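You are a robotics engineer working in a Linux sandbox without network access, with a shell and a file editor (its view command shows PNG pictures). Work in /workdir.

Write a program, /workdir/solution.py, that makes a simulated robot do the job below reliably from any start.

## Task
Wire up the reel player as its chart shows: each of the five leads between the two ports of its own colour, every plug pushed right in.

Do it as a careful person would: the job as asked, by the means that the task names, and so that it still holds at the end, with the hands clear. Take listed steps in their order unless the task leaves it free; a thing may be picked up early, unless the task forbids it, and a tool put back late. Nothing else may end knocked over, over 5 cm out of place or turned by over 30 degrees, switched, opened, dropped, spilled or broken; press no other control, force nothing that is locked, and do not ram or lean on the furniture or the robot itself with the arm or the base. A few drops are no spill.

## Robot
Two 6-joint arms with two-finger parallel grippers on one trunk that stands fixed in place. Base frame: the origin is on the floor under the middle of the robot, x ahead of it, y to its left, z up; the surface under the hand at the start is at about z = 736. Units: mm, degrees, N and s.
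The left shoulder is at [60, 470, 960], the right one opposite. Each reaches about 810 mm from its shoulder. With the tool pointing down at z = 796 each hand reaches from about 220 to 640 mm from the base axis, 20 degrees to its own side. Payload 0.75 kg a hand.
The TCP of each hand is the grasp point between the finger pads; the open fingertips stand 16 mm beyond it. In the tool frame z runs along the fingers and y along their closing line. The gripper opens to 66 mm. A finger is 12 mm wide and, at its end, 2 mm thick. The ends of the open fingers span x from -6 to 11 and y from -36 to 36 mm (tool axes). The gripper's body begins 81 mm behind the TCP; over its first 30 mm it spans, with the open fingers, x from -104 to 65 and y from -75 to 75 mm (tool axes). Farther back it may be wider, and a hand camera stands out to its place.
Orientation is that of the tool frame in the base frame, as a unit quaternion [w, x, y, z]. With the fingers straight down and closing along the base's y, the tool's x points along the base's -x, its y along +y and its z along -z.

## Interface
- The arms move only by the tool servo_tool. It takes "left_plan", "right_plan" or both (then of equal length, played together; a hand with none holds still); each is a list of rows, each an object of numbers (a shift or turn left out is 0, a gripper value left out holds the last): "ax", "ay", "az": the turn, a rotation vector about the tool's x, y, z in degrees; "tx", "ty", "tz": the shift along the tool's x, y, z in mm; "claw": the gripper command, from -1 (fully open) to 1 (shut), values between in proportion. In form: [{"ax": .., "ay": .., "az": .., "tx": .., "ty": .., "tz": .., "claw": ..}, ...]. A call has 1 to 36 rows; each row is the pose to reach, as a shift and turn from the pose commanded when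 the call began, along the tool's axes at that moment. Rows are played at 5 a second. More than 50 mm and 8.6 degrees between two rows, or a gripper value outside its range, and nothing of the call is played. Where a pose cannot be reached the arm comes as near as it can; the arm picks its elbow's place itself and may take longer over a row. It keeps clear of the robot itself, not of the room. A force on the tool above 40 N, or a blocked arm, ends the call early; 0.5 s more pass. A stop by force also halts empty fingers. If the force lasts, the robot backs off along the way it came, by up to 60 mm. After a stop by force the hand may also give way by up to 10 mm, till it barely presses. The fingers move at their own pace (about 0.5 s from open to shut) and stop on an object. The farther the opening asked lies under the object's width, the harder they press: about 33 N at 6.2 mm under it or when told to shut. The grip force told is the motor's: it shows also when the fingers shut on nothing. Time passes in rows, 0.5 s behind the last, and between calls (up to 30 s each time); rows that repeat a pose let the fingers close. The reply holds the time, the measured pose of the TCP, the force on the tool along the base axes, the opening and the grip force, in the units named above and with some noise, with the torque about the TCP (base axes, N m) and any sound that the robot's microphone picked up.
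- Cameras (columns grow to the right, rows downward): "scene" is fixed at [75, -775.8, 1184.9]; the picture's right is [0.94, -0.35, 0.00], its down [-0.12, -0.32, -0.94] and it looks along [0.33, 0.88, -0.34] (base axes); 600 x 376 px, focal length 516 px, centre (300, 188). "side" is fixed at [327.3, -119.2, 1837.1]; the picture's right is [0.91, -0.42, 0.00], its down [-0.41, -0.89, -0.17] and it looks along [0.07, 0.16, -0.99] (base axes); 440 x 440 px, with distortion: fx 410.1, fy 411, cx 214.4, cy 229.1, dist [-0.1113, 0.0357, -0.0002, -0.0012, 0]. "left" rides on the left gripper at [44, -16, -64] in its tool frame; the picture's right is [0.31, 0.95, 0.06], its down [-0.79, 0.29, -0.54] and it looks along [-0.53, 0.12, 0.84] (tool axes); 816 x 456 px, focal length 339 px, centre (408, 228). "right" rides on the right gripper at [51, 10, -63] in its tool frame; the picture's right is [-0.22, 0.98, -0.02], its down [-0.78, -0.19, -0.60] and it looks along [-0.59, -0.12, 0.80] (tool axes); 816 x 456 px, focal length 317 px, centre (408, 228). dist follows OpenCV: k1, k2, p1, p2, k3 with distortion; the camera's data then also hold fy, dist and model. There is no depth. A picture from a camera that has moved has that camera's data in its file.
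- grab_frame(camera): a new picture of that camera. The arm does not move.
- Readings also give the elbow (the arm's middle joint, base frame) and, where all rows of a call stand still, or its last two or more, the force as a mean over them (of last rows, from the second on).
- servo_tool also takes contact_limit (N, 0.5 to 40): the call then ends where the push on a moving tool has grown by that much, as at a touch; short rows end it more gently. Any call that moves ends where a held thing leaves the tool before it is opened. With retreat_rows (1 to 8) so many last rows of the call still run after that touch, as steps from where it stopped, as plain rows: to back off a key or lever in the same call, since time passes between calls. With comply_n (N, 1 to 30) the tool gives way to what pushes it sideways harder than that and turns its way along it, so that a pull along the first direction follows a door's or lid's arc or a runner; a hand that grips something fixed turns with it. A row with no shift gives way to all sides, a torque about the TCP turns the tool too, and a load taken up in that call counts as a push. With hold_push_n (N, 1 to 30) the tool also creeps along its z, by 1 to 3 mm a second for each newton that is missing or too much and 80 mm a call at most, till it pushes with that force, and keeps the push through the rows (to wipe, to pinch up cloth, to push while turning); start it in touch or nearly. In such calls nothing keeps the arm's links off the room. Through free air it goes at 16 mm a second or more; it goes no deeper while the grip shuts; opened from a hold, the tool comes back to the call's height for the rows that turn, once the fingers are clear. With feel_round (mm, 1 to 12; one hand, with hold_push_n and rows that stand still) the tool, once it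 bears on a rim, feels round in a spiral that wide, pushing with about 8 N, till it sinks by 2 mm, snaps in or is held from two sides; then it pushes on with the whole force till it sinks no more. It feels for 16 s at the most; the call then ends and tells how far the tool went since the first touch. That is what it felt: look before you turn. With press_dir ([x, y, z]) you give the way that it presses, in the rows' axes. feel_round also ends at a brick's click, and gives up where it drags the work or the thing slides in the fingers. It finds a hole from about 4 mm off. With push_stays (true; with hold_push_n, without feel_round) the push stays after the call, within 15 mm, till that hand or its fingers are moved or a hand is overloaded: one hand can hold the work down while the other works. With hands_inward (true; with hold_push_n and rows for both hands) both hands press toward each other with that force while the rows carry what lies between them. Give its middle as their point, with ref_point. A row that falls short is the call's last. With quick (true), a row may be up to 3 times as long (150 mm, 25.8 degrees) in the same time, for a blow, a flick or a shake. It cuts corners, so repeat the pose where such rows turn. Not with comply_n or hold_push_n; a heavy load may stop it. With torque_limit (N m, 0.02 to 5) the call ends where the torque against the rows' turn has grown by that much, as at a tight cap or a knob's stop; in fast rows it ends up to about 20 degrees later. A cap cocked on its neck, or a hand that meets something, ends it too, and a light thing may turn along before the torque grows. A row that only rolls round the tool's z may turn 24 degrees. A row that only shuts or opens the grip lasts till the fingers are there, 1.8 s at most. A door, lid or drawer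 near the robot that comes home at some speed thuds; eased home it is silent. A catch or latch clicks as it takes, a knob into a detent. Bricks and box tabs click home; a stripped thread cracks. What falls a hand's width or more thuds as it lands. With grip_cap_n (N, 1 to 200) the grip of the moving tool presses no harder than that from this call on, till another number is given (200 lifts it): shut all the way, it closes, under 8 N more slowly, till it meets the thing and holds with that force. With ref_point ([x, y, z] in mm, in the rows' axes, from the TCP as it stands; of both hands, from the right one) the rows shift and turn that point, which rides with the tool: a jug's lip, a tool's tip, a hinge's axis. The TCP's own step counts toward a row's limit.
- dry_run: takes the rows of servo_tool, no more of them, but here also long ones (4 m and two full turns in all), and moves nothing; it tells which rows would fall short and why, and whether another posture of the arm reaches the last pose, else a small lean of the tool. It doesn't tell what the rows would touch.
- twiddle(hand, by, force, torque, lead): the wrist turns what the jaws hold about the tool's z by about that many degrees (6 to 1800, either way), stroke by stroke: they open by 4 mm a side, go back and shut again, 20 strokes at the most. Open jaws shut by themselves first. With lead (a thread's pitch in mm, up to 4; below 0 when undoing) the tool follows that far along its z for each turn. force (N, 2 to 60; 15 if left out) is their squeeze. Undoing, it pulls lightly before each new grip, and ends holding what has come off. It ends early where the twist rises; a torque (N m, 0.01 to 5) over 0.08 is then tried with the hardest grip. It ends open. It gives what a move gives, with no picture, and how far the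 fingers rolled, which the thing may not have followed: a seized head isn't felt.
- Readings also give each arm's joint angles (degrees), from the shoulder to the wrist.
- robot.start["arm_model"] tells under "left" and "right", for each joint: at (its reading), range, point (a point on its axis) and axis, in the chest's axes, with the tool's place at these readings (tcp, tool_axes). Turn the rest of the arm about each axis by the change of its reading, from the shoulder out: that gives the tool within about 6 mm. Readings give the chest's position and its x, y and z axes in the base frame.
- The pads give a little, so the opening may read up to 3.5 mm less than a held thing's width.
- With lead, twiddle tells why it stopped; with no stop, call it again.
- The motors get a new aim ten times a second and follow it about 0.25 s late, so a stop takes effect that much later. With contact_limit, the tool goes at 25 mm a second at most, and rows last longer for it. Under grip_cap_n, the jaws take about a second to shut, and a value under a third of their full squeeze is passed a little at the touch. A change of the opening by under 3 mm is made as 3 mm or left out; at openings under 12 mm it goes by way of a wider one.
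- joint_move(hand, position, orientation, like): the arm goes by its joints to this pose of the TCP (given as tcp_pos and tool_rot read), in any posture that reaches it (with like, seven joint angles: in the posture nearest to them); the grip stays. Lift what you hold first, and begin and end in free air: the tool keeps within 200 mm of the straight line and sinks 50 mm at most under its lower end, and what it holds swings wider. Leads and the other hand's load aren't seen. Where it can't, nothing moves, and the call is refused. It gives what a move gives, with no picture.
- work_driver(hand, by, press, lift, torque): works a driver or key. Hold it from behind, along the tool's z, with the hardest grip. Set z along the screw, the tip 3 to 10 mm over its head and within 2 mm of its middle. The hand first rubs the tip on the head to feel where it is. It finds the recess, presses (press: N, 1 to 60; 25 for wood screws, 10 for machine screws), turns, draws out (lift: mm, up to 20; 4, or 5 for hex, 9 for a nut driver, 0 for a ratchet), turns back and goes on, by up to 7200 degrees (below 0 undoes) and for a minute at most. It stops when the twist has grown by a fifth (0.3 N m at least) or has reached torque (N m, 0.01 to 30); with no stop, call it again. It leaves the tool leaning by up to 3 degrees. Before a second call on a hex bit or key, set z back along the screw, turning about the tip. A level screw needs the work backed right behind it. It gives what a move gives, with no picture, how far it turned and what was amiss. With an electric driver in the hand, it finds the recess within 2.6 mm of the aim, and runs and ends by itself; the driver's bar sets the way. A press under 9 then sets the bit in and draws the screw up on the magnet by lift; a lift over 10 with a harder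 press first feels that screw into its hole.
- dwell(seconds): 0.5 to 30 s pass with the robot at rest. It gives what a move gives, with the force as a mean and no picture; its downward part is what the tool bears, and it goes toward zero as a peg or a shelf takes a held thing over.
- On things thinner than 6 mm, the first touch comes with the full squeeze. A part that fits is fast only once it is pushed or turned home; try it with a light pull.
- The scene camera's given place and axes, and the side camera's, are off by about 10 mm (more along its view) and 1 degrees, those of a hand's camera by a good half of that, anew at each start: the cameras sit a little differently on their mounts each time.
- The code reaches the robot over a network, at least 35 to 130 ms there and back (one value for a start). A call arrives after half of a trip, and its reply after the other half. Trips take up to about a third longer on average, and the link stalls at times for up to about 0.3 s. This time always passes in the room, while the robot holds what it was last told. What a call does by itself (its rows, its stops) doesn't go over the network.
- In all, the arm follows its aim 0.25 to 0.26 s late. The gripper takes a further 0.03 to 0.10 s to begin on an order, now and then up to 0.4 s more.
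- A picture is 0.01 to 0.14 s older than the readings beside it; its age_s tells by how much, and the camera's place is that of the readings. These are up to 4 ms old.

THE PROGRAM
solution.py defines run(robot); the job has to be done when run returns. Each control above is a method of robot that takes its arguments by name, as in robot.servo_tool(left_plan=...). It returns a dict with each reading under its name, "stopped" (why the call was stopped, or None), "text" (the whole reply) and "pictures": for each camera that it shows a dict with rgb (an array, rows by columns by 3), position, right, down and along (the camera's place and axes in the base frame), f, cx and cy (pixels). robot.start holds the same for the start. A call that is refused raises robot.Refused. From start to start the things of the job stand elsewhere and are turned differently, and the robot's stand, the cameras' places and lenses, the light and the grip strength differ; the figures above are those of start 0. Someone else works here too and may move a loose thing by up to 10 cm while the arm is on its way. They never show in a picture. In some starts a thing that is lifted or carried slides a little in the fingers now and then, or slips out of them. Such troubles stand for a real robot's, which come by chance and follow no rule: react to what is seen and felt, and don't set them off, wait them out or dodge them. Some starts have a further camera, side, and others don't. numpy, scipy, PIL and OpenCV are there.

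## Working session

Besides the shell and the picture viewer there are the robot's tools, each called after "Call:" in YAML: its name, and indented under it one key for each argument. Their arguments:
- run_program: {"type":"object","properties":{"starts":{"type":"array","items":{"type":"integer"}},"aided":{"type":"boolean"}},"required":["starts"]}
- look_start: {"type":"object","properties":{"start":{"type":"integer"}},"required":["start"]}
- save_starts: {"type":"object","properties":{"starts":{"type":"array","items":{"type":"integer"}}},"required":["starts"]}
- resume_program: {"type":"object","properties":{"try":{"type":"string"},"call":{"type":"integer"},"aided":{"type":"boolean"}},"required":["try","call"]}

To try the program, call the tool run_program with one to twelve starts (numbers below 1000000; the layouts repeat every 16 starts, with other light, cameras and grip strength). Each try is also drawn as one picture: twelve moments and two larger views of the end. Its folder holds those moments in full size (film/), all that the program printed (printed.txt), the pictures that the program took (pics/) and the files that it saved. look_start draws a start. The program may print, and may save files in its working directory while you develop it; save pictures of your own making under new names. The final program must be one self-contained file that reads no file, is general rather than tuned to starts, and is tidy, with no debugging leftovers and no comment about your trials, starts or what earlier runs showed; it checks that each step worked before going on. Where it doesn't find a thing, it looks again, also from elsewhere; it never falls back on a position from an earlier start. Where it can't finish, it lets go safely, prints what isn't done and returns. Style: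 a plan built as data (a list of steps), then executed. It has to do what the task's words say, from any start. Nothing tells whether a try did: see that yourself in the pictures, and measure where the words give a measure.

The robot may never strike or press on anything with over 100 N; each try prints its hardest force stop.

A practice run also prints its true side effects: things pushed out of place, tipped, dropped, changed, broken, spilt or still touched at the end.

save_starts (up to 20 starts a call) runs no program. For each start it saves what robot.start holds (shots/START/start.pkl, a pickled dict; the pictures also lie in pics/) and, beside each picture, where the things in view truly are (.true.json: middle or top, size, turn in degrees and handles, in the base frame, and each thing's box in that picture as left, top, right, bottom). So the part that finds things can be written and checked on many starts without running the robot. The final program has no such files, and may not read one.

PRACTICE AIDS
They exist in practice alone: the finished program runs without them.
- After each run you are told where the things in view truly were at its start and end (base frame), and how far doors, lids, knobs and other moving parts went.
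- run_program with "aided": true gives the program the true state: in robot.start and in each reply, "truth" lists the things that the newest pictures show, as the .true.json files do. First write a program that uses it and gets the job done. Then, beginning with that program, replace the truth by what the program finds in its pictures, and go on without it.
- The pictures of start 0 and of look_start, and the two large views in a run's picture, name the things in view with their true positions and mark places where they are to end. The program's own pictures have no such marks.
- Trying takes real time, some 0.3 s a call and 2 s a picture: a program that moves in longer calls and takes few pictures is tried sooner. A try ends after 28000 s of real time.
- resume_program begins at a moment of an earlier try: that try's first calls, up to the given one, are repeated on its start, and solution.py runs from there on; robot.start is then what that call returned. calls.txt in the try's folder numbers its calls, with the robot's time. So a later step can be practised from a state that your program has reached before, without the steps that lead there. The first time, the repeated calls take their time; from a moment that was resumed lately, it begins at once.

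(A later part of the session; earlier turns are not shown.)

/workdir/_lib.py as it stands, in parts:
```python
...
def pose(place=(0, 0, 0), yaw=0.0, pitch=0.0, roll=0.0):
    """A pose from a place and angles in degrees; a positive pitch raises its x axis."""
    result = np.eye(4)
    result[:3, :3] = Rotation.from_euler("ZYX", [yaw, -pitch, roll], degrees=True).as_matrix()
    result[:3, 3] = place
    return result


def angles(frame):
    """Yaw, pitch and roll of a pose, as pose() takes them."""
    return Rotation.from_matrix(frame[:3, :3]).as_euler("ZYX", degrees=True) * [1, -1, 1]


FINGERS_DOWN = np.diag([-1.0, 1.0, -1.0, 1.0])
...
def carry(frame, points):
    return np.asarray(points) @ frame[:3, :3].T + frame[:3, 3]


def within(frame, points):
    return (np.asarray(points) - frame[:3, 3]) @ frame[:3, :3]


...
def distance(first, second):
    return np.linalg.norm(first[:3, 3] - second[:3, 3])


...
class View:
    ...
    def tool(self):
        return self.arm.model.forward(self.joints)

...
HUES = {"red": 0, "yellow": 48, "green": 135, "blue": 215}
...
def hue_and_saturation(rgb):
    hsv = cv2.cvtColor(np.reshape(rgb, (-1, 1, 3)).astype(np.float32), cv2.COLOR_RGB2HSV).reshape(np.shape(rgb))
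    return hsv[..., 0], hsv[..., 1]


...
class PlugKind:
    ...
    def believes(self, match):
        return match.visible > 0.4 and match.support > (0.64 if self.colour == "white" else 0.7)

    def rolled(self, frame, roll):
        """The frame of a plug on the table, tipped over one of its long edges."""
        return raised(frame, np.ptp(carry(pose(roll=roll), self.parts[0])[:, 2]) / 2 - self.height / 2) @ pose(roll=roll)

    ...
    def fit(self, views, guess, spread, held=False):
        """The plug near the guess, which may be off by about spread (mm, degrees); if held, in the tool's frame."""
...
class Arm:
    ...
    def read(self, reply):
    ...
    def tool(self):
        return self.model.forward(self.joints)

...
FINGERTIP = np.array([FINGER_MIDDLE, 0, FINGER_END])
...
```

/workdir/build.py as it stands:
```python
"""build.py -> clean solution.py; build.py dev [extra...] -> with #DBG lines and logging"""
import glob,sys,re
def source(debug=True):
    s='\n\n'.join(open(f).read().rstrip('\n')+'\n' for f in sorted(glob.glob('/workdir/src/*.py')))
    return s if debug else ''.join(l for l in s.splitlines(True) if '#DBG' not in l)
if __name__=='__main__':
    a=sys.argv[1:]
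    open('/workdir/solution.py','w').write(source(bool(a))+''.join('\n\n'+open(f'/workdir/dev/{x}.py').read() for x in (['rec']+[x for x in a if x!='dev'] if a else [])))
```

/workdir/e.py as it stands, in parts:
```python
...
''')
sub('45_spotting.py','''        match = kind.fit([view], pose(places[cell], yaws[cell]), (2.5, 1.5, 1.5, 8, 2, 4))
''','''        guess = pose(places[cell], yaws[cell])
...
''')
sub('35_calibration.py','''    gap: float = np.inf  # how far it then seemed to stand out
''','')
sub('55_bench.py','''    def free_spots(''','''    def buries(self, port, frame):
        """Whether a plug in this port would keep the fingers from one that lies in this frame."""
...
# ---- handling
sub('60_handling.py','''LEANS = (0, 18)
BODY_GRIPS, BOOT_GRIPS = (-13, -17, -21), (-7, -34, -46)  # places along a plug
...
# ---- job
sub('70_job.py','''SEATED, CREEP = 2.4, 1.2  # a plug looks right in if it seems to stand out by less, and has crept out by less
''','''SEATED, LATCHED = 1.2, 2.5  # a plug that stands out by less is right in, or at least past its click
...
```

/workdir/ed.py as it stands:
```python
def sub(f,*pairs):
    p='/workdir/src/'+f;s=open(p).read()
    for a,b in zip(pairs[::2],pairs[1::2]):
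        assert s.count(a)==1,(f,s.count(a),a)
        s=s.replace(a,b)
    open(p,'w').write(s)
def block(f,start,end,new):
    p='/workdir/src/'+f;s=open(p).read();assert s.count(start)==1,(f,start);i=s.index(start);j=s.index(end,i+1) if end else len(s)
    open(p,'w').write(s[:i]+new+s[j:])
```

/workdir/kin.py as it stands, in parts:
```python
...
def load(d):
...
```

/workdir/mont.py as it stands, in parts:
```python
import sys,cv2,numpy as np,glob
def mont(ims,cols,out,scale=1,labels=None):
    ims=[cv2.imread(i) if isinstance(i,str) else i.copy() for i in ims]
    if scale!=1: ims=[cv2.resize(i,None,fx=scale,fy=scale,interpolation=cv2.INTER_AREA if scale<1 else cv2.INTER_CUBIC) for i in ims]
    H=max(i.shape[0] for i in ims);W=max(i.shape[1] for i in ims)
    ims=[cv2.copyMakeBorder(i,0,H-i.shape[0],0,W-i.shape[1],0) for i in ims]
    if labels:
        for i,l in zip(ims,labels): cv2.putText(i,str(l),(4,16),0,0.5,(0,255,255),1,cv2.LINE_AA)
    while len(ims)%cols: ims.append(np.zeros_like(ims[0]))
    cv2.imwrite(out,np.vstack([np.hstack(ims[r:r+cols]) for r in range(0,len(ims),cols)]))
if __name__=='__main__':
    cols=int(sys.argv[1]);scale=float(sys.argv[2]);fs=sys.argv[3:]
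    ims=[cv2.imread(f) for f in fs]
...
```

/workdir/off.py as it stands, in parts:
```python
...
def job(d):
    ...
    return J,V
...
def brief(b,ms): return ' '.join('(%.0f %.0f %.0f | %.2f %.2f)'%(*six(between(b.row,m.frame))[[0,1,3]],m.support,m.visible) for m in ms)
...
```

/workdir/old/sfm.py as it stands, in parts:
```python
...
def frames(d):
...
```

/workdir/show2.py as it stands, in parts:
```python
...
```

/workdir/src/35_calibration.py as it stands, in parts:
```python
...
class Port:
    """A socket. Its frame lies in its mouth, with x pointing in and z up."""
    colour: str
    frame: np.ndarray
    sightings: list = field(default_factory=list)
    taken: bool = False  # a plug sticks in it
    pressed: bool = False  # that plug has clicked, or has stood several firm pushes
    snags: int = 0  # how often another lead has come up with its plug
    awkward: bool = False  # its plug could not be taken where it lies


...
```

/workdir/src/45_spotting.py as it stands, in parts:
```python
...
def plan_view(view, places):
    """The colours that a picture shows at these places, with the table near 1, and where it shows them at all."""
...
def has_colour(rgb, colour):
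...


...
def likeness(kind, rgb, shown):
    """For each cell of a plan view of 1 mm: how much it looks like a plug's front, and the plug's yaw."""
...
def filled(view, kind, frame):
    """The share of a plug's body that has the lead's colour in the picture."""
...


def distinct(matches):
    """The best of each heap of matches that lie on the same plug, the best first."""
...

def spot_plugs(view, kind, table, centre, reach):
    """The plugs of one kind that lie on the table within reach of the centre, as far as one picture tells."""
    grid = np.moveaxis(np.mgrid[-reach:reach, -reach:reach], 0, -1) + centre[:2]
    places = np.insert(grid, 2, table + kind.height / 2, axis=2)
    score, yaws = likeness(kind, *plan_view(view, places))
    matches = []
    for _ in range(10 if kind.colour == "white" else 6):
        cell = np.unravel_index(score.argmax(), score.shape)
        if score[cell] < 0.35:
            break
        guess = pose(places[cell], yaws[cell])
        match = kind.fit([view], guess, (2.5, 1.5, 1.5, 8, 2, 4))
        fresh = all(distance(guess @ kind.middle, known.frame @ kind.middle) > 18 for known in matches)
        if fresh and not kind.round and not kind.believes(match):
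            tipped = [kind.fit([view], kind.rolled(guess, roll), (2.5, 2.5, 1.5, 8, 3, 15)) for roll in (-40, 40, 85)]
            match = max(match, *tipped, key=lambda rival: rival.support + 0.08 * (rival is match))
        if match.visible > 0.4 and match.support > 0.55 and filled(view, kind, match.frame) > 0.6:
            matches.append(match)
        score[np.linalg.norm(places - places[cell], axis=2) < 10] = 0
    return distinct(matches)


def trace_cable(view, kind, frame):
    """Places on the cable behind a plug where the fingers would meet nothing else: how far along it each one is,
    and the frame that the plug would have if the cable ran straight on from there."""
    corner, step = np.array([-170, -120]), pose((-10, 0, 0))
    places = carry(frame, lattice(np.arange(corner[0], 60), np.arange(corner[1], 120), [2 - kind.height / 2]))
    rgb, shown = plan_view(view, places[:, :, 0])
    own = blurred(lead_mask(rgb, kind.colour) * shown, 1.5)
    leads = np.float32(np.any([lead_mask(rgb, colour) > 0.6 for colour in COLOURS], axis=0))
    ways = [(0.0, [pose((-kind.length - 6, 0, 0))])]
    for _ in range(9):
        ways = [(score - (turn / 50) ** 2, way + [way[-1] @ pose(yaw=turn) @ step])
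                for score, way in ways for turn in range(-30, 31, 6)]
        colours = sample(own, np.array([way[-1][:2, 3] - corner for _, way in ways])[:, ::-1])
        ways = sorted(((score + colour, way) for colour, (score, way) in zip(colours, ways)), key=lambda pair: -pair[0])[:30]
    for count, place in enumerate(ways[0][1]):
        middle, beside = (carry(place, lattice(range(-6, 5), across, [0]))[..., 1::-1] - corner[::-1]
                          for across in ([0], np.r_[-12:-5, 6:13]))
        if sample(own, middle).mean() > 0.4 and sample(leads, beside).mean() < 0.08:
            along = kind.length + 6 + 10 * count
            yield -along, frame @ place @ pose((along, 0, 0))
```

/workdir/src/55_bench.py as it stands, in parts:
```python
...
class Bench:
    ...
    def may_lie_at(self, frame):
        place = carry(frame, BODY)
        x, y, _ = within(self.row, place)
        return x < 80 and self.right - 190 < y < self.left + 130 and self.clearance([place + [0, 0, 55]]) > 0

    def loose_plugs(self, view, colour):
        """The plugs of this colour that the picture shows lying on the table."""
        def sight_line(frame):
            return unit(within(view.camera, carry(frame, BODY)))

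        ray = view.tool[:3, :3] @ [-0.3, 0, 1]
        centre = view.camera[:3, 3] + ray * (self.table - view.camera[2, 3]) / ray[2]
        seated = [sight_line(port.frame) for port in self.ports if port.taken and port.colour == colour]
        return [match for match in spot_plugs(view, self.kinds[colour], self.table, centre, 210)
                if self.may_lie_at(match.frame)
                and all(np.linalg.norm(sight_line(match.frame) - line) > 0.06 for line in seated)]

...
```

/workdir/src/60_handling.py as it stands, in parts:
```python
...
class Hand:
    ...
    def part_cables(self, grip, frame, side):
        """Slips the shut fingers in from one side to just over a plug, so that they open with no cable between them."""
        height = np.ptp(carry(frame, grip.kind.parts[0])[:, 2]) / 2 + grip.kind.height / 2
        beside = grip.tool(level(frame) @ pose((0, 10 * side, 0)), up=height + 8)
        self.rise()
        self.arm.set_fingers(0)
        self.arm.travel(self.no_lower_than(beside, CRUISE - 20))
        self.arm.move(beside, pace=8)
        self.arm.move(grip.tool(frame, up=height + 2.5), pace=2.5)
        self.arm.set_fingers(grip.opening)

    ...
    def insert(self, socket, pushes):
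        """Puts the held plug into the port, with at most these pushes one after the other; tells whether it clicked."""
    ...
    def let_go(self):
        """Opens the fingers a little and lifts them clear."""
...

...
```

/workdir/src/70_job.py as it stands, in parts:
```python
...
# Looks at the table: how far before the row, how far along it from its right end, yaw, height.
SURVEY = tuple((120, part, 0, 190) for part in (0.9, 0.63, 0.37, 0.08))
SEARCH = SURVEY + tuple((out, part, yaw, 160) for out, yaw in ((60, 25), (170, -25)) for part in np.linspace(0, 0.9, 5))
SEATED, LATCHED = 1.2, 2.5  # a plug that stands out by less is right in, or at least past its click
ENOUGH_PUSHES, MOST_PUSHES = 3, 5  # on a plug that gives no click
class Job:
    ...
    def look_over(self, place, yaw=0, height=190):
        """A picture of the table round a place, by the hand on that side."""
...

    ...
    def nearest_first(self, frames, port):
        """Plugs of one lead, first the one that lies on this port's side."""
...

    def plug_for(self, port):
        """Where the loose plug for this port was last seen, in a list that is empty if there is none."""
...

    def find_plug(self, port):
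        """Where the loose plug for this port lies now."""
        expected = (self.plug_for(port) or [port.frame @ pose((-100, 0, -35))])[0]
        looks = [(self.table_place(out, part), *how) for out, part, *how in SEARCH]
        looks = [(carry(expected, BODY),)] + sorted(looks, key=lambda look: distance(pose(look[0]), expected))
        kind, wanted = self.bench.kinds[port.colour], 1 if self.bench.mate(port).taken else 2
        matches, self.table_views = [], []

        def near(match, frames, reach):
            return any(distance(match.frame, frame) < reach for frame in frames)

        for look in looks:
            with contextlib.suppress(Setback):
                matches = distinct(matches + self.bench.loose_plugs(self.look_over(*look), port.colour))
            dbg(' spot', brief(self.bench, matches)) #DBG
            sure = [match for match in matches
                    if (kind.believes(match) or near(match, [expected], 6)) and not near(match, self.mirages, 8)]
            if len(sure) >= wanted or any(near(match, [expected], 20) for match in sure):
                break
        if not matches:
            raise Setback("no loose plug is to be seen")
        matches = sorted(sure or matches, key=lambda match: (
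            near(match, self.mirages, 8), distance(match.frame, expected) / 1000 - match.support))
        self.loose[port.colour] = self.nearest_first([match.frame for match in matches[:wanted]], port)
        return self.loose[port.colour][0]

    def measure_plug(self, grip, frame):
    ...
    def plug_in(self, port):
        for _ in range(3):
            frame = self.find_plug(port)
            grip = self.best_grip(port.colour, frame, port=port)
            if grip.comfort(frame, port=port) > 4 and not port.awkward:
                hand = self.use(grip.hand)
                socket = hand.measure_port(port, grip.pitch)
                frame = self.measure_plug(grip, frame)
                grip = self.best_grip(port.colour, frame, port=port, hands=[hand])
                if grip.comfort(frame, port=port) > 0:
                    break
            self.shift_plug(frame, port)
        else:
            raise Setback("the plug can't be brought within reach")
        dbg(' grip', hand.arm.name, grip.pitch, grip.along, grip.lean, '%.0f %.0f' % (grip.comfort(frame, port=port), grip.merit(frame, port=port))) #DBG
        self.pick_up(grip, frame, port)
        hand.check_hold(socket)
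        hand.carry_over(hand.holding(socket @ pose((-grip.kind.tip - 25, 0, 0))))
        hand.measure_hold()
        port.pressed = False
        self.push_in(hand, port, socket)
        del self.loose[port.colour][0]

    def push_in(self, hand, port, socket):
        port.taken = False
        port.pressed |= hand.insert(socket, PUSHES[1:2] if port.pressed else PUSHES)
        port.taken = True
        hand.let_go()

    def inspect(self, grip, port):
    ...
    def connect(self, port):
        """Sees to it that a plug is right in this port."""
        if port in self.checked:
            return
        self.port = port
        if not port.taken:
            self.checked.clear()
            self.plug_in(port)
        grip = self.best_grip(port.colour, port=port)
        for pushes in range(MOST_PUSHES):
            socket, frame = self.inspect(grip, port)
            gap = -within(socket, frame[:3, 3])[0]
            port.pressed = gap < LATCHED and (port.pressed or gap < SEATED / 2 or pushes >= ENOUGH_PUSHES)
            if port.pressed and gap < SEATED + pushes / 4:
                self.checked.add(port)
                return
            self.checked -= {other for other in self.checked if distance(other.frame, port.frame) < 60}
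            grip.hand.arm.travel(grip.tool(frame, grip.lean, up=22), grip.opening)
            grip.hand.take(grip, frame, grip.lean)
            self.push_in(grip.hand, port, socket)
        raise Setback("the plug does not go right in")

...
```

```bash
cd /workdir && grep -h "\] white" runs/02[01]_*/dbg.txt | cut -c1-200; python3 show2.py 2 0.9 021_start20:578,584,628,634 021_start32:406,412; cat src/40_plugs.py
```

```text
[96 141s] white (-27 146 -8 | 0.87 1.00) (-16 217 -8 | 0.84 1.00)
[96 147s] white (-101 73 -25 | 0.88 1.00) (-131 7 -26 | 0.85 1.00)
[96 142s] white (-66 171 -2 | 0.93 1.00) (-63 244 -2 | 0.90 0.98)
[96 143s] white (-93 163 35 | 0.91 1.00) (-51 105 36 | 0.90 1.00)
[96 141s] white (-37 135 14 | 0.89 1.00) (-55 205 15 | 0.86 1.00)
[96 144s] white (-85 142 -22 | 0.91 1.00) (-117 74 -28 | 0.86 1.00)
[96 142s] white (-111 86 24 | 0.90 0.62) (-162 157 31 | 0.75 0.77)
[96 142s] white (-79 200 -8 | 0.93 1.00) (-93 130 -9 | 0.92 1.00)
[96 147s] white (-75 88 20 | 0.87 1.00) (-102 157 21 | 0.80 1.00)
[96 150s] white (-95 102 22 | 0.89 1.00) (-45 39 22 | 0.85 1.00)
[96 145s] white (-95 185 -19 | 0.92 1.00) (-126 125 -27 | 0.88 1.00)
[96 141s] white (-31 216 -4 | 0.89 1.00) (-26 288 -4 | 0.85 1.00)
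[96 145s] white (-97 222 -6 | 0.88 1.00) (-104 150 -6 | 0.87 1.00)
[96 147s] white (-93 129 -9 | 0.91 1.00) (-79 200 -9 | 0.89 1.00)
[96 152s] white (-125 207 14 | 0.85 1.00) (-107 138 15 | 0.86 0.96)
[96 151s] white (-102 157 21 | 0.92 1.00) (-74 89 22 | 0.92 1.00)
[96 143s] white (-95 103 22 | 0.90 1.00) (-45 39 22 | 0.86 1.00)
[96 140s] white (-51 85 10 | 0.90 1.00) (-57 11 7 | 0.59 0.80)
[96 149s] white (-64 243 -1 | 0.92 1.00) (-66 171 -2 | 0.92 1.00)
[96 142s] white (-55 205 15 | 0.91 1.00) (-37 135 14 | 0.86 1.00)
[96 149s] white (-117 75 -28 | 0.95 1.00) (-84 142 -22 | 0.94 1.00)
[96 149s] white 
# ---------------------------------------------------------------- plugs
# A plug's frame lies in the front face of its body, with x along the metal tip. Pushed home, it is the port's frame.

# Sides of the body; its length, width and height; the boot's length and diameters; the tip's length, width and height.
SOUND_PLUG = (6, (26.7, 11.8, 11.8), (12.2, 8.25, 5.85), (13.0, 3.25, 3.25))
PLUG_SIZES = {
    "white": SOUND_PLUG,
    "yellow": (4, (28.8, 20.1, 11.0), (9.7, 7.8, 5.85), (8.7, 14.0, 4.5)),
    "blue": (4, (28.7, 16.2, 9.45), (9.7, 7.6, 5.9), (8.7, 12.0, 4.5)),
    "green": (8, (26.6, 12.1, 12.1), (12.2, 8.2, 5.8), (8.8, 5.0, 5.0)),
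    "red": SOUND_PLUG,
}
CHROMA = {"red": (1, -0.6, -0.4), "yellow": (0.4, 0.6, -1), "green": (-0.6, 1, -0.4), "blue": (-1, 0, 1)}
DEGREES = np.repeat([1, np.pi / 180], 3)
SCATTER = np.vstack([np.zeros(6), np.random.default_rng(0).normal(size=(3000, 6))])


def polygon(sides, width):
    turns = (np.arange(sides) + 0.5) * 2 * np.pi / sides
    return np.c_[np.sin(turns), np.cos(turns)] * width / 2


def rectangle(width, height, rounding):
    return polygon(12, 2 * rounding) + np.sign(polygon(12, 1)) * [width / 2 - rounding, height / 2 - rounding]


def solid(*sections):
    """The corners of a convex part, from pairs of a place along x and the section there."""
    return np.vstack([np.insert(section, 0, x, axis=1) for x, section in sections])


def bevelled(length, section, bevel):
    end = section * (1 - bevel / section.max(axis=0))
    return solid((-length, end), (bevel - length, section), (-bevel, section), (0, end))


def inside(corners, pixels, margin):
    faces = ConvexHull(corners, qhull_options="QJ").equations
    return (pixels @ faces[:, :2].T + faces[:, 2]).max(axis=1) < margin


def warmth(rgb):
    return np.log(rgb + 0.02) @ np.float32([0.5, 0.5, -1])


def paleness(rgb):
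    """The white lead is both lighter and warmer than the table."""
    return np.log(rgb.mean(axis=-1) + 0.02) + 2.5 * warmth(rgb)


def other_lead(view, pixels, colour):
    """Which pixels have the strong colour of another lead. White turns brownish in the shade."""
    rgb = sample(view.rgb, pixels) / view.arm.tint
    hue, saturation = hue_and_saturation(rgb)
    alike = np.any([hue_distance(hue, other) < 22 for other in HUES if other != colour], axis=0)
    return alike & (saturation > (0.7 if colour == "white" else 0.55)) & (rgb.max(axis=-1) > 30)


@dataclass
class Match:
    """A plug's pose, the share of its visible outline that the pictures bear out, and the share that is visible."""
    frame: np.ndarray
    support: float = 0.0
    visible: float = 0.0


class PlugKind:
    """The plugs of one lead: body, boot, first bit of cable and metal tip."""

    def __init__(self, colour, scale):
        sides, (length, width, height), (boot, thick, thin), (tip, tip_width, tip_height) = PLUG_SIZES[colour]
        if sides == 4:
            body, blade = bevelled(length, rectangle(width, height, 1.2), 0.7), rectangle(tip_width, tip_height, 0.3)
            metal = solid((0, blade), (tip, blade))
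        else:
            body, pin = bevelled(length, polygon(sides, width), 0.4), polygon(12, tip_width)
            metal = solid((0, pin), (tip - 0.7, pin), (tip, 0.7 * pin))
        self.parts = [scale * part for part in (
            body, solid((-length, polygon(16, thick)), (-length - boot, polygon(16, thin))),
            solid((-length - boot, polygon(12, 4.2)), (-length - boot - 10, polygon(12, 4.2))), metal)]
        self.colour, self.round, self.tip = colour, sides > 4, tip * scale
        self.length, self.width, self.height = np.ptp(self.parts[0], axis=0)
        self.middle, self.section = pose((-self.length / 2, 0, 0)), polygon(sides, self.width)

    def believes(self, match):
        return match.visible > 0.4 and match.support > (0.64 if self.colour == "white" else 0.7)

    def rolled(self, frame, roll):
        """The frame of a plug on the table, tipped over one of its long edges."""
        return raised(frame, np.ptp(carry(pose(roll=roll), self.parts[0])[:, 2]) / 2 - self.height / 2) @ pose(roll=roll)

    def covered(self, view, held):
        """Whether another lead lies over a plug that has this frame in the tool's."""
        along, across = np.linspace(2 - self.length, -3, 16), np.linspace(-0.3, 0.3, 5) * self.width
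        top = carry(held, lattice(along, across, [0.45 * self.height]))
        pixels = view.pixels(within(view.arm.mount, top))
        rgb = sample(view.rgb, pixels) / view.arm.tint
        pale = hue_and_saturation(rgb)[1] < {"white": 0, "yellow": 0.5}.get(self.colour, 0.25)
        white = pale & (warmth(rgb / 150) > 0) & (rgb.max(axis=-1) > 30)
        return np.mean((white | other_lead(view, pixels, self.colour)) & ~behind_fingers(view, top)) > 0.12

    def edge_image(self, view):
        """The picture in a form that rises on the way out of such a plug."""
        rgb = blurred(view.rgb, 0.8) / view.arm.tint
        if self.colour == "white":
            return -rgb.mean(axis=2) * (1 + 2 * np.clip(warmth(rgb / 150), -0.05, 0.1))
        return -rgb @ np.float32(CHROMA[self.colour])

    def creases(self, eye):
        """Points on the edges between those faces of the body that are turned to the eye, and their directions."""
        front, back = solid((0, self.section)), solid((-self.length, self.section))
        middles = (front + np.roll(front, 1, axis=0)) / 2
        facing = (unit(eye - middles) * unit(middles)).sum(axis=1) > 0.2
        end = back if eye[0] < 0 else front
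        edges = np.vstack([np.c_[front, back][facing & np.roll(facing, -1)], np.c_[end, np.roll(end, 1, axis=0)][facing]])
        return edges.reshape(-1, 2, 3)

    def outline(self, view, in_tool):
        """The visible points of the edges in the plug's frame, their normals in the picture,
        how far each may as well be a fall as a rise, and the share of the points that is visible."""
        in_camera = between(view.arm.mount, in_tool)
        corners = [view.pixels(carry(in_camera, part)) for part in self.parts]
        white, found = self.colour == "white", []

        def add(points, normals, either, part):
            pixels = view.pixels(carry(in_camera, points))
            covered = np.any([inside(corners[other], pixels, 1) for other in {0, 1, 2} - {part}], axis=0)
            found.append(np.c_[points, normals, np.full(len(points), either)][~covered])

        for part in (0, 1, 3) if white else (0, 1):
            shares, normals = outline(corners[part], 2.0)
            add(shares @ self.parts[part], -normals if part == 3 else normals, 0.5 * white, part)
        for edge in self.creases(within(in_camera, (0, 0, 0))) if white else ():
            along = np.subtract(*view.pixels(carry(in_camera, edge)))
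            points = np.linspace(*edge, 3 + int(min(np.linalg.norm(along), 200) / 6))[1:-1]
            add(points, np.tile(unit(along[::-1] * [1, -1]), (len(points), 1)), 1.0, 0)
        found = np.vstack(found)
        places = carry(in_camera, found[:, :3])
        pixels = view.pixels(places)
        seen = (view.shows(pixels) & ~behind_fingers(view, carry(view.arm.mount, 0.95 * places))
                & ~other_lead(view, pixels - found[:, 3:5], self.colour))
        return found[seen, :3], found[seen, 3:5], found[seen, 5], seen.sum() / max(len(seen), 1)

    def fit(self, views, guess, spread, held=False):
        """The plug near the guess, which may be off by about spread (mm, degrees); if held, in the tool's frame."""
        images = [self.edge_image(view) for view in views]
        tools = [np.eye(4) if held else view.tool for view in views]
        middles = [between(tool @ view.arm.mount, guess @ self.middle) for view, tool in zip(views, tools)]
        spread = spread * DEGREES

        def frame(change):
            return guess @ self.middle @ screw(change * spread) @ np.linalg.inv(self.middle)

        def project(k, points, changes):
            steps = np.atleast_2d(changes) * spread
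            turned = within(self.middle, points) @ Rotation.from_rotvec(-steps[:, 3:]).as_matrix()
            return views[k].pixels(carry(middles[k], turned + steps[:, None, :3]))

        def outlines(change):
            return [self.outline(view, between(tool, frame(change))) for view, tool in zip(views, tools)]

        def search(change, width, gap):
            changes, contrasts = change + width * SCATTER, [np.zeros((len(SCATTER), 1))]
            for k, (points, normals, either, _) in enumerate(outlines(change)):
                few = slice(0, None, 1 + len(points) // 50)
                pixels, step = project(k, points[few], changes), gap * normals[few]
                rise = np.tanh((sample(images[k], pixels + step) - sample(images[k], pixels - step)) / 30)
                contrasts.append(np.maximum(rise, -either[few] * rise))
            return changes[np.argmax(np.hstack(contrasts).mean(axis=1) - 0.003 * (changes ** 2).sum(axis=1))]

        def refine(change):
            for reach in (5, 3, 2, 2):
                found, edges = outlines(change), []
                for k, (points, normals, either, _) in enumerate(found):
                    pixels = project(k, points, change)[0]
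                    shift, strength = find_edges(images[k], pixels, normals, reach, either[:, None])
                    edges.append((k, points, normals, pixels + shift[:, None] * normals, strength))
                strength = np.concatenate([edge[-1] for edge in edges])
                if len(strength) < 12:
                    return Match(guess)
                weights = np.clip((strength - 3) / 5, 0, 1)

                def gaps(change):
                    return np.concatenate([((project(k, points, change)[0] - seen) * normals).sum(axis=1)
                                           for k, points, normals, seen, _ in edges])

                def misfit(change):
                    return np.r_[softened(weights * gaps(change), reach / 3), change]

                change = least_squares(misfit, change, max_nfev=8).x
            support = np.mean(weights * np.exp(-gaps(change) ** 2))
            return Match(frame(change), support, max(visible for *_, visible in found))

        starts = np.zeros(6), search(search(np.zeros(6), 1.0, 4.0), 0.35, 2.0)
        return max(map(refine, starts), key=lambda match: match.support)
```

View /workdir/v/m.png

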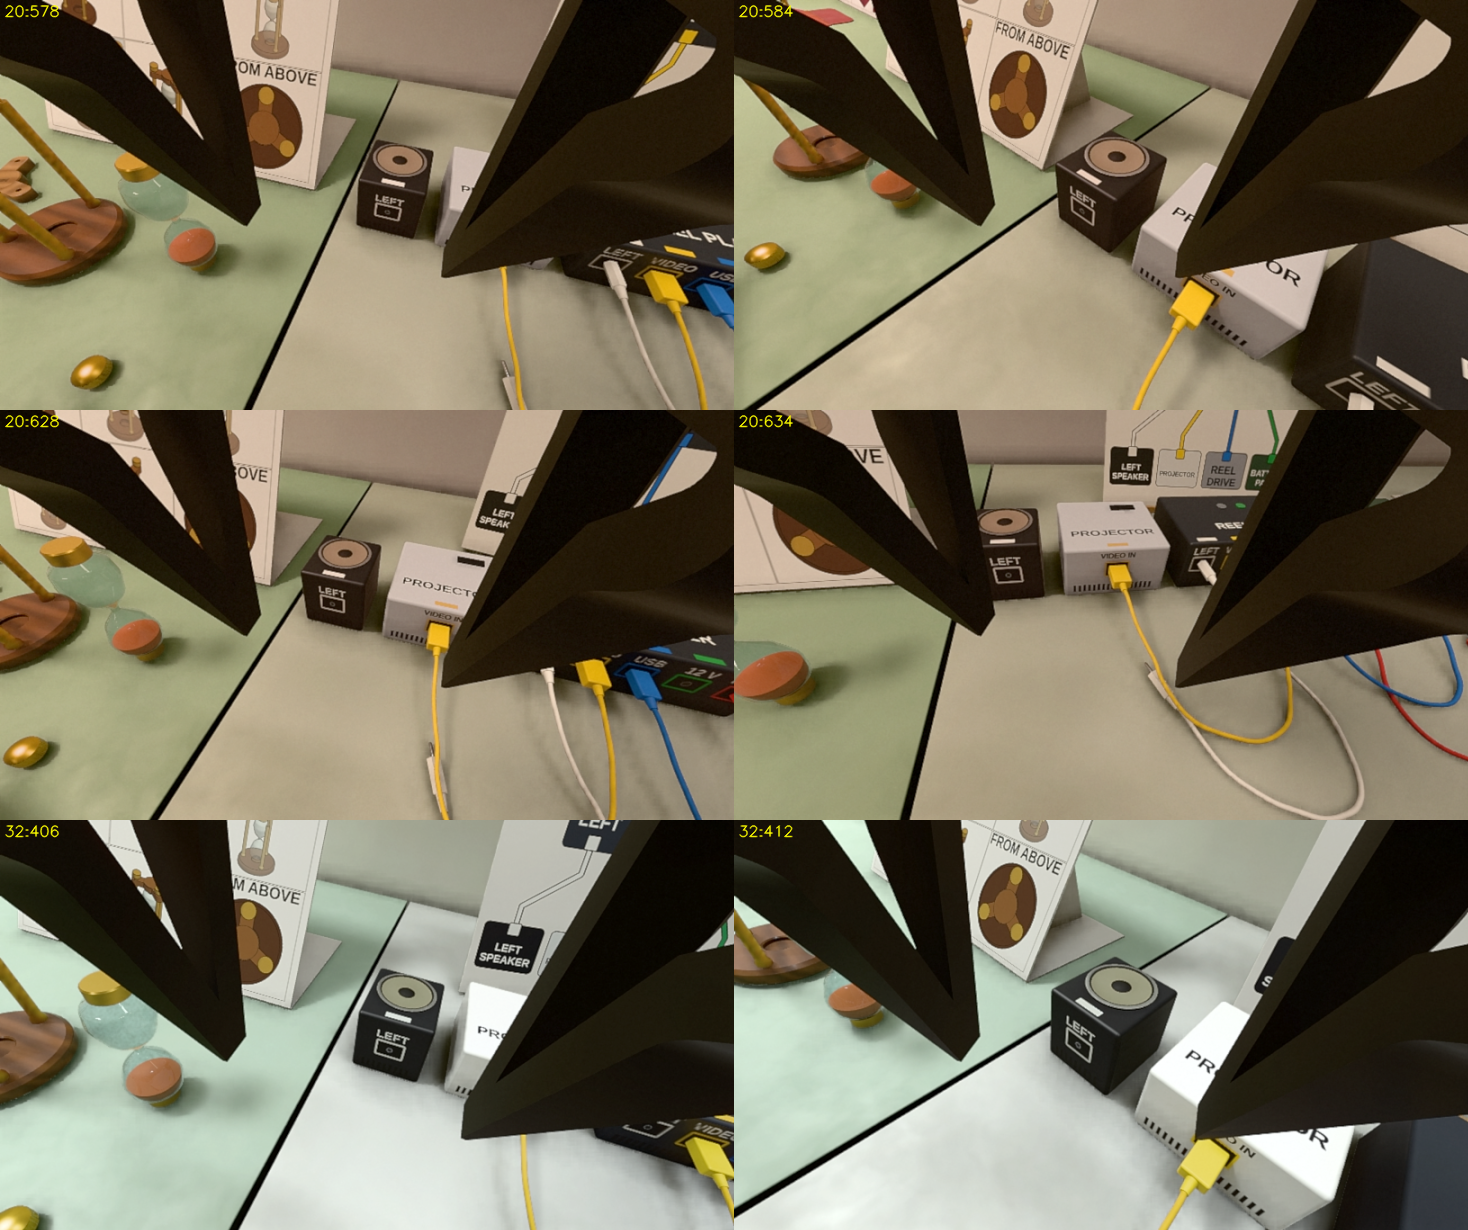

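```bash
cd /workdir && python3 show2.py 2 0.9 021_start32:86,89,415,447 021_start25:86,89
```

```text
(no output)
```

View /workdir/v/m.png

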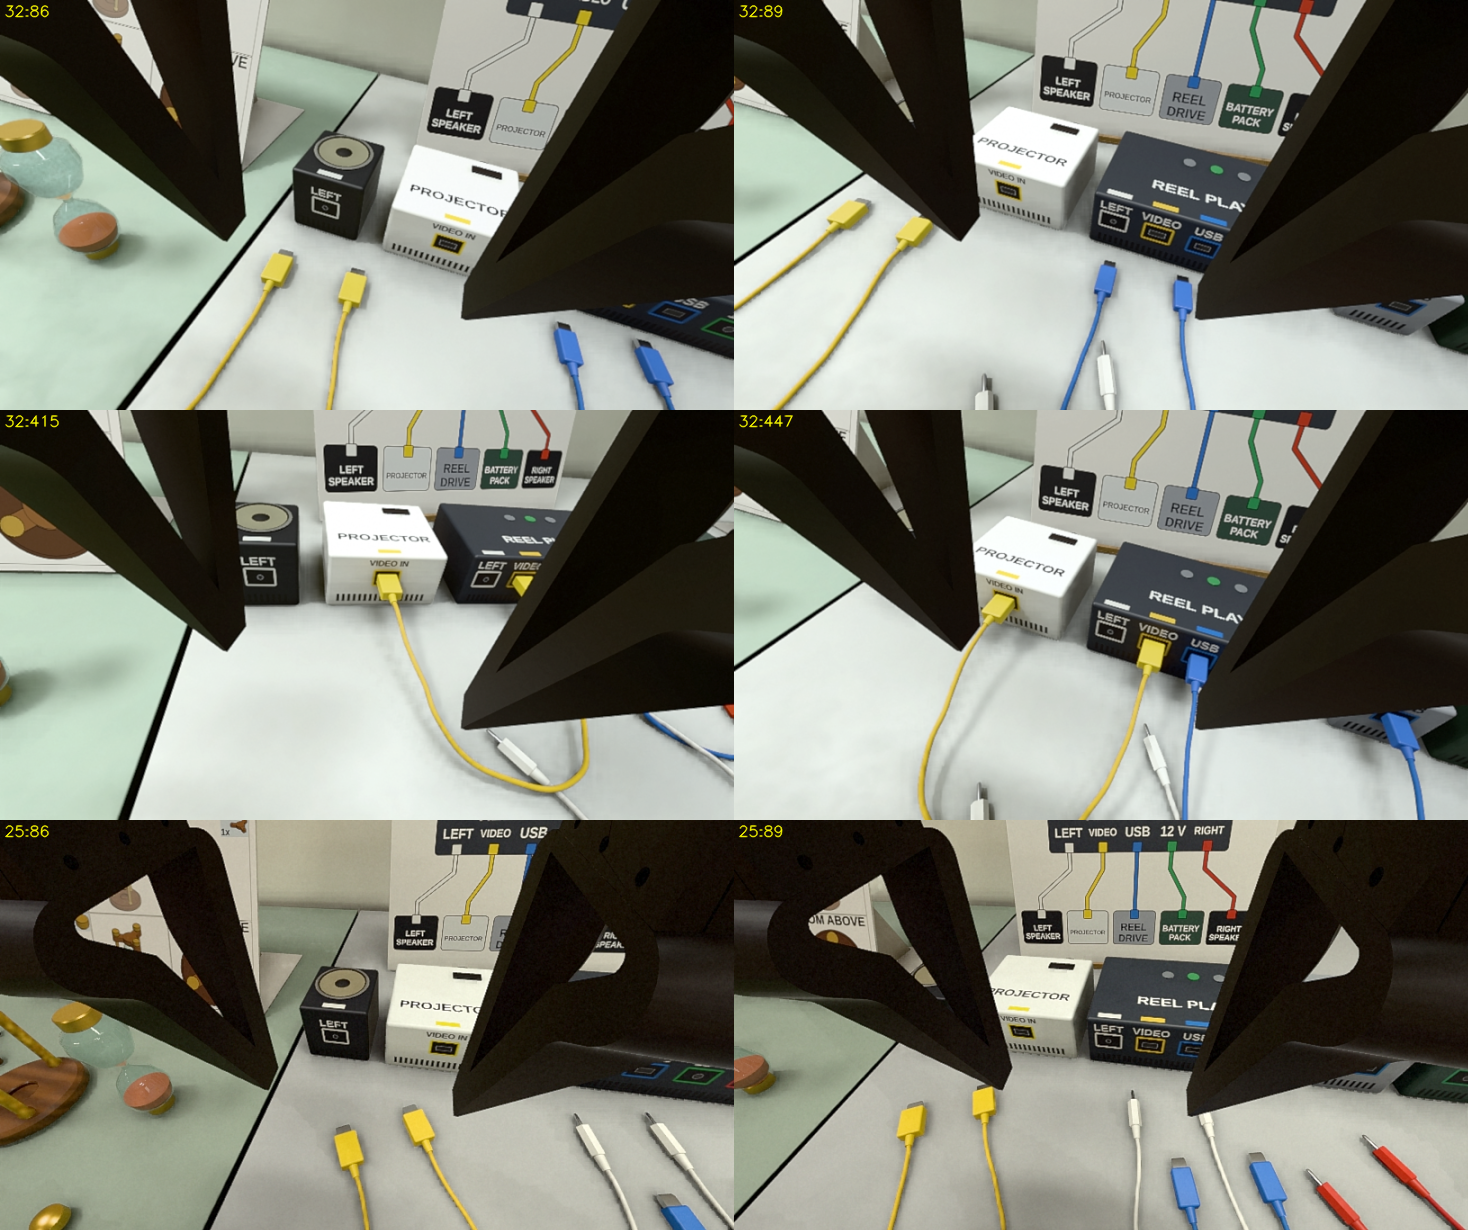

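```bash
cd /workdir && python3 show2.py 3 0.66 021_start30:620,626,635,642 021_start21:815,821,830,840; python3 - <<'E'
from off import *
for d,a,b in(('021_start30',626,638),('021_start21',821,833)):
    J,V=job('runs/'+d);A=J.arms[1];n=0
    for name,kw,o in load('runs/'+d):
        n+=name not in('note','start')
        if a<=n<=b and 'left_tcp_pos' in o:
            A.read(o);print(n,name,within(J.bench.row,carry(A.tool,FINGERTIP)),angles(A.tool@FINGERS_DOWN),A.opening,A.force)
E
```

```text
627 servo_tool [-114.78  -27.04  104.92] [21.25 24.85  0.2 ] 65.7 [ 0.5  0.2 -7.9]
628 servo_tool [-114.79  -27.11  105.  ] [21.22 24.87  0.32] 0.0 [ 0.1  1.1 -7.9]
629 servo_tool [-87.23  -4.69  83.94] [21.17 24.64  0.05] 0.0 [-6.1 -9.8  2.2]
630 servo_tool [-87.81  -5.63  17.58] [21.61 24.37 -0.4 ] 0.0 [-5.5 -8.   4.9]
631 servo_tool [-91.15   5.11  12.86] [21.61 25.05 -0.31] 0.0 [-4.8 -9.5  3.4]
632 servo_tool [-91.42   5.88  12.13] [21.33 24.8  -0.19] 30.1 [-3.3 -6.1  2.2]
633 servo_tool [-88.55   9.95  12.07] [21.67 25.88  0.11] 30.4 [ -9.  -11.1  17.8]
634 dwell [-88.25  10.31  12.06] [21.9  26.    0.15] 30.4 [-7.5 -9.4 16.3]
636 servo_tool [-87.93  10.44  12.43] [22.16 25.89  0.11] 30.1 [-1.4 -2.3  3.1]
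637 servo_tool [-87.93  10.44  12.53] [22.16 25.89  0.11] 30.1 [-1.6 -1.8  1.6]
638 servo_tool [-91.72   9.4   37.92] [21.92 26.08  0.14] 30.1 [ 7.2  9.5 -7. ]
822 servo_tool [ -89.03 -158.1   105.1 ] [30.25 20.26  0.18] 65.8 [-0.2  0.1 -7.4]
823 servo_tool [ -90.38 -157.91  105.86] [30.65 19.84  0.44] 0.0 [ 0.  -0.7 -6.8]
824 servo_tool [ -85.02 -117.2    85.47] [30.58 19.93 -0.02] 0.0 [-8.  -9.3  1.3]
825 servo_tool [ -84.71 -115.02   17.79] [30.8  20.21 -0.08] 0.0 [0.8 1.9 3.9]
826 servo_tool [ -80.16 -121.11   12.19] [30.52 20.34  0.18] 0.0 [1.5 4.1 3.5]
827 servo_tool [ -81.87 -118.4    12.18] [30.9  20.63  0.29] 25.8 [2.5 4.4 0.4]
828 servo_tool [ -78.57 -118.35    8.66] [30.91 20.98  0.32] 26.0 [-12.   -9.5  17. ]
829 dwell [ -78.18 -117.89    8.75] [31.04 21.13  0.38] 26.0 [-9.8 -8.  15.9]
831 servo_tool [ -77.5  -116.68    9.23] [31.03 21.37  0.44] 26.0 [ 5.8  7.1 -0.9]
832 servo_tool [ -77.4  -116.67    9.33] [31.03 21.37  0.44] 26.0 [ 7.   7.5 -0.4]
833 servo_tool [ -80.57 -119.02   35.14] [30.78 21.38  0.32] 26.0 [ 9.1 10.3 -6.1]
```

View /workdir/v/m.png

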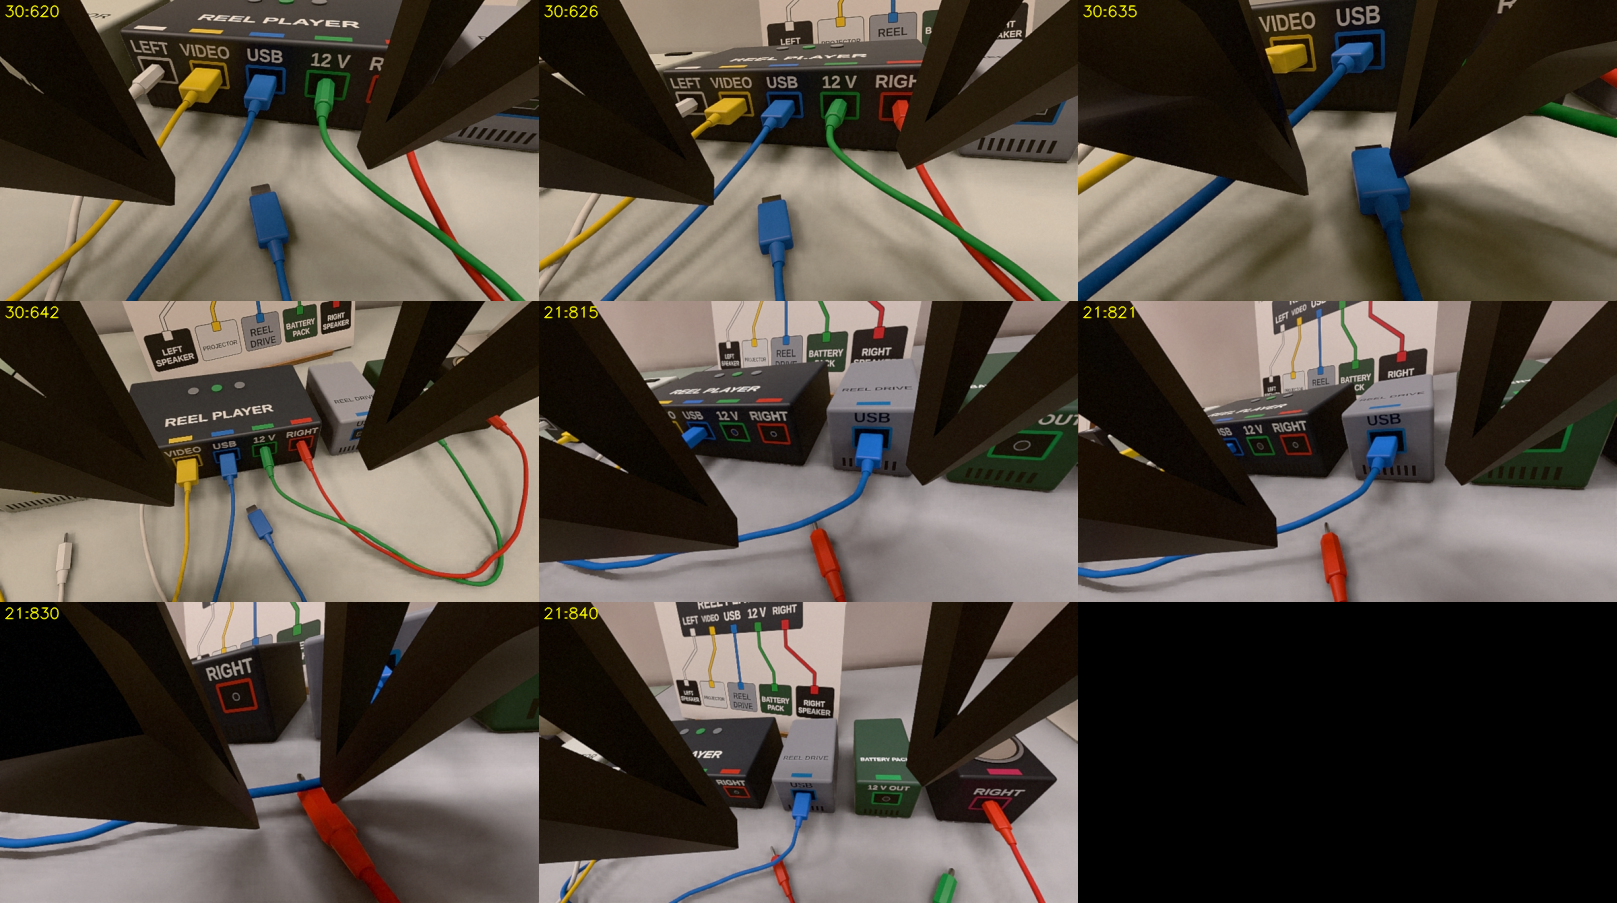

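```bash
cd /workdir && cp -r src old/src_021 && python3 - <<'E'
from ed import *
sub('60_handling.py','up=height + 2.5), pace=2.5)','up=height + 3.3), pace=2.5)')
sub('70_job.py','''SURVEY = tuple((120, part, 0, 190) for part in (0.9, 0.63, 0.37, 0.08))''',
'''SURVEY = tuple((200 if k % 2 else 120, part, 0, 190) for k, part in enumerate(np.linspace(0.92, 0.04, 8)))''',
'''        expected = (self.plug_for(port) or [port.frame @ pose((-100, 0, -35))])[0]
''','''        known = self.nearest_first(self.loose[port.colour], port)
        expected = known[0] if known else port.frame @ pose((-100, 0, -35))
''','''self.look_over(*look), port.colour))''','''self.look_over(*look), port.colour, known))''',
'''        self.loose[port.colour] = self.nearest_first([match.frame for match in matches[:wanted]], port)
        return self.loose[port.colour][0]
''','''        frames = self.nearest_first([match.frame for match in matches[:wanted]], port)
        frames += [frame for frame in known[::-1] if distance(frame, frames[0]) > 30]
        self.loose[port.colour] = frames[:wanted]
        return frames[0]
''','''        for pushes in range(MOST_PUSHES):
''','''        for _ in range(MOST_PUSHES):
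''','''(port.pressed or gap < SEATED / 2 or pushes >= ENOUGH_PUSHES)
            if port.pressed and gap < SEATED + pushes / 4:''','''(port.pressed or gap < BOTTOMED or port.pushes > ENOUGH_PUSHES)
            if port.pressed and gap < BOTTOMED + 0.3 * port.pushes:''',
'''SEATED, LATCHED = 1.2, 2.5  #''','''BOTTOMED, LATCHED = 0.5, 2.5  #''',
'''        port.pressed = False
        self.push_in''','''        port.pressed, port.pushes = False, 0
        self.push_in''','''        port.taken = True
        hand.let_go()''','''        port.taken = True
        port.pushes += 1
        hand.let_go()''')
sub('35_calibration.py','''    snags: int''','''    pushes: int = 0  # how often that plug has been pushed
    snags: int''')
sub('55_bench.py','return x < 80 and','return x < 45 and','def loose_plugs(self, view, colour):','def loose_plugs(self, view, colour, known=()):',
'self.table, centre, 210)','self.table, centre, 210, known)')
block('45_spotting.py','def spot_plugs(','def trace_cable(','''def without_other_leads(rgb, colour):
    """A plan view in which the leads of the other strong colours are painted over with what lies beside them."""
    strong = hue_and_saturation(rgb)[1] > 0.55
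    others = ndimage.binary_dilation(strong & np.any([has_colour(rgb, other) for other in HUES if other != colour], axis=0))
    return rgb[tuple(ndimage.distance_transform_edt(others, return_distances=False, return_indices=True))]


def guess_plugs(view, kind, places):
    """Frames in which plugs may lie, by the plan view of these places."""
    rgb, shown = plan_view(view, places)
    score, yaws = likeness(kind, without_other_leads(rgb, kind.colour), shown)
    for _ in range(10 if kind.colour == "white" else 6):
        cell = np.unravel_index(score.argmax(), score.shape)
        if score[cell] > 0.35:
            yield pose(places[cell], yaws[cell])
        score[np.linalg.norm(places - places[cell], axis=2) < 10] = 0


def spot_plugs(view, kind, table, centre, reach, known):
    """The plugs of one kind that lie on the table within reach of the centre, or still lie in known frames."""
    grid = np.moveaxis(np.mgrid[-reach:reach, -reach:reach], 0, -1) + centre[:2]
    matches = []
    for guess in [*known, *guess_plugs(view, kind, np.insert(grid, 2, table + kind.height / 2, axis=2))]:
        match = kind.fit([view], guess, (2.5, 1.5, 1.5, 8, 2, 4))
        fresh = all(distance(guess @ kind.middle, other.frame @ kind.middle) > 18 for other in matches)
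        if fresh and match.visible > 0.2 and not kind.round and not kind.believes(match):
            tipped = [kind.fit([view], kind.rolled(guess, roll), (2.5, 2.5, 1.5, 8, 3, 15)) for roll in (-40, 40, 85)]
            match = max(match, *tipped, key=lambda rival: rival.support + 0.08 * (rival is match))
        if match.visible > 0.4 and match.support > 0.55 and filled(view, kind, match.frame) > 0.6:
            matches.append(match)
    return distinct(matches)


''')
E
cat > d26.py <<'E'
from off import *
W=_lib.without_other_leads
for d in sys.argv[1:]:
    d,c,ns=d.split(':');J,V=job('runs/'+d)
    for n in map(int,ns.split(',')):
        o=[]
        for f in (lambda r,c:r,W):
            _lib.without_other_leads=f;t=time.time();o.append(brief(J.bench,J.bench.loose_plugs(V[n],c)))
        print(n,o[0],' => ',o[1],'%.1fs'%(time.time()-t),' known:',brief(J.bench,J.bench.loose_plugs(V[n],c,[J.bench.row@pose((-125,207,5),14)])) if '20' in d else '')
E
sed -n '/^def spot_plugs/,/^def trace/p' src/45_spotting.py | tail -5; OPENBLAS_NUM_THREADS=1 python3 d26.py 021_start20:white:578,581,584,587,590,593,596,599,625,628,631,634 021_start32:white:86,89,412,415,441,444,447
```

```text
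            matches.append(match)
    return distinct(matches)


def trace_cable(view, kind, frame):Traceback (most recent call last):
  File "/workdir/d26.py", line 2, in <module>
    W=_lib.without_other_leads
      ^^^^
NameError: name '_lib' is not defined
```

```bash
cd /workdir && sed -i '1a import _lib' d26.py && OPENBLAS_NUM_THREADS=1 python3 d26.py 021_start20:white:578,581,584,587,590,593,596,599,625,628,631,634 021_start32:white:86,89,412,415,441,444,447
```

```text
578   =>   0.9s  known: (-124 210 16 | 0.74 0.57)
581   =>  (-124 210 17 | 0.76 0.92) 0.9s  known: (-124 210 17 | 0.76 0.92)
584   =>   0.9s  known: 
587   =>   0.9s  known: 
590   =>   1.1s  known: (-124 209 17 | 0.69 1.00)
593   =>  (-124 210 18 | 0.68 0.62) 1.0s  known: (-124 210 18 | 0.72 0.59)
596   =>   1.0s  known: (-124 209 18 | 0.79 0.92)
599   =>   1.1s  known: 
625   =>   1.0s  known: (-124 210 16 | 0.69 0.55)
628   =>  (-124 211 17 | 0.75 0.96) 1.1s  known: (-124 210 17 | 0.75 0.95)
631   =>   0.9s  known: 
634 (-124 211 17 | 0.80 0.86)  =>  (-124 210 17 | 0.79 0.87) 1.0s  known: (-124 210 17 | 0.79 0.87)
86   =>   1.0s  known: 
89   =>  (-111 85 23 | 0.74 0.92) 1.1s  known: 
412   =>   1.1s  known: 
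415 (-161 157 32 | 0.89 1.00)  =>  (-161 157 32 | 0.89 1.00) 1.1s  known: 
441 (-162 157 33 | 0.90 0.99)  =>  (-162 157 32 | 0.89 0.99) 1.1s  known: 
444   =>   1.1s  known: 
447 (-75 52 31 | 0.83 1.00)  =>  (-75 52 31 | 0.83 1.00) 1.1s  known: 
```

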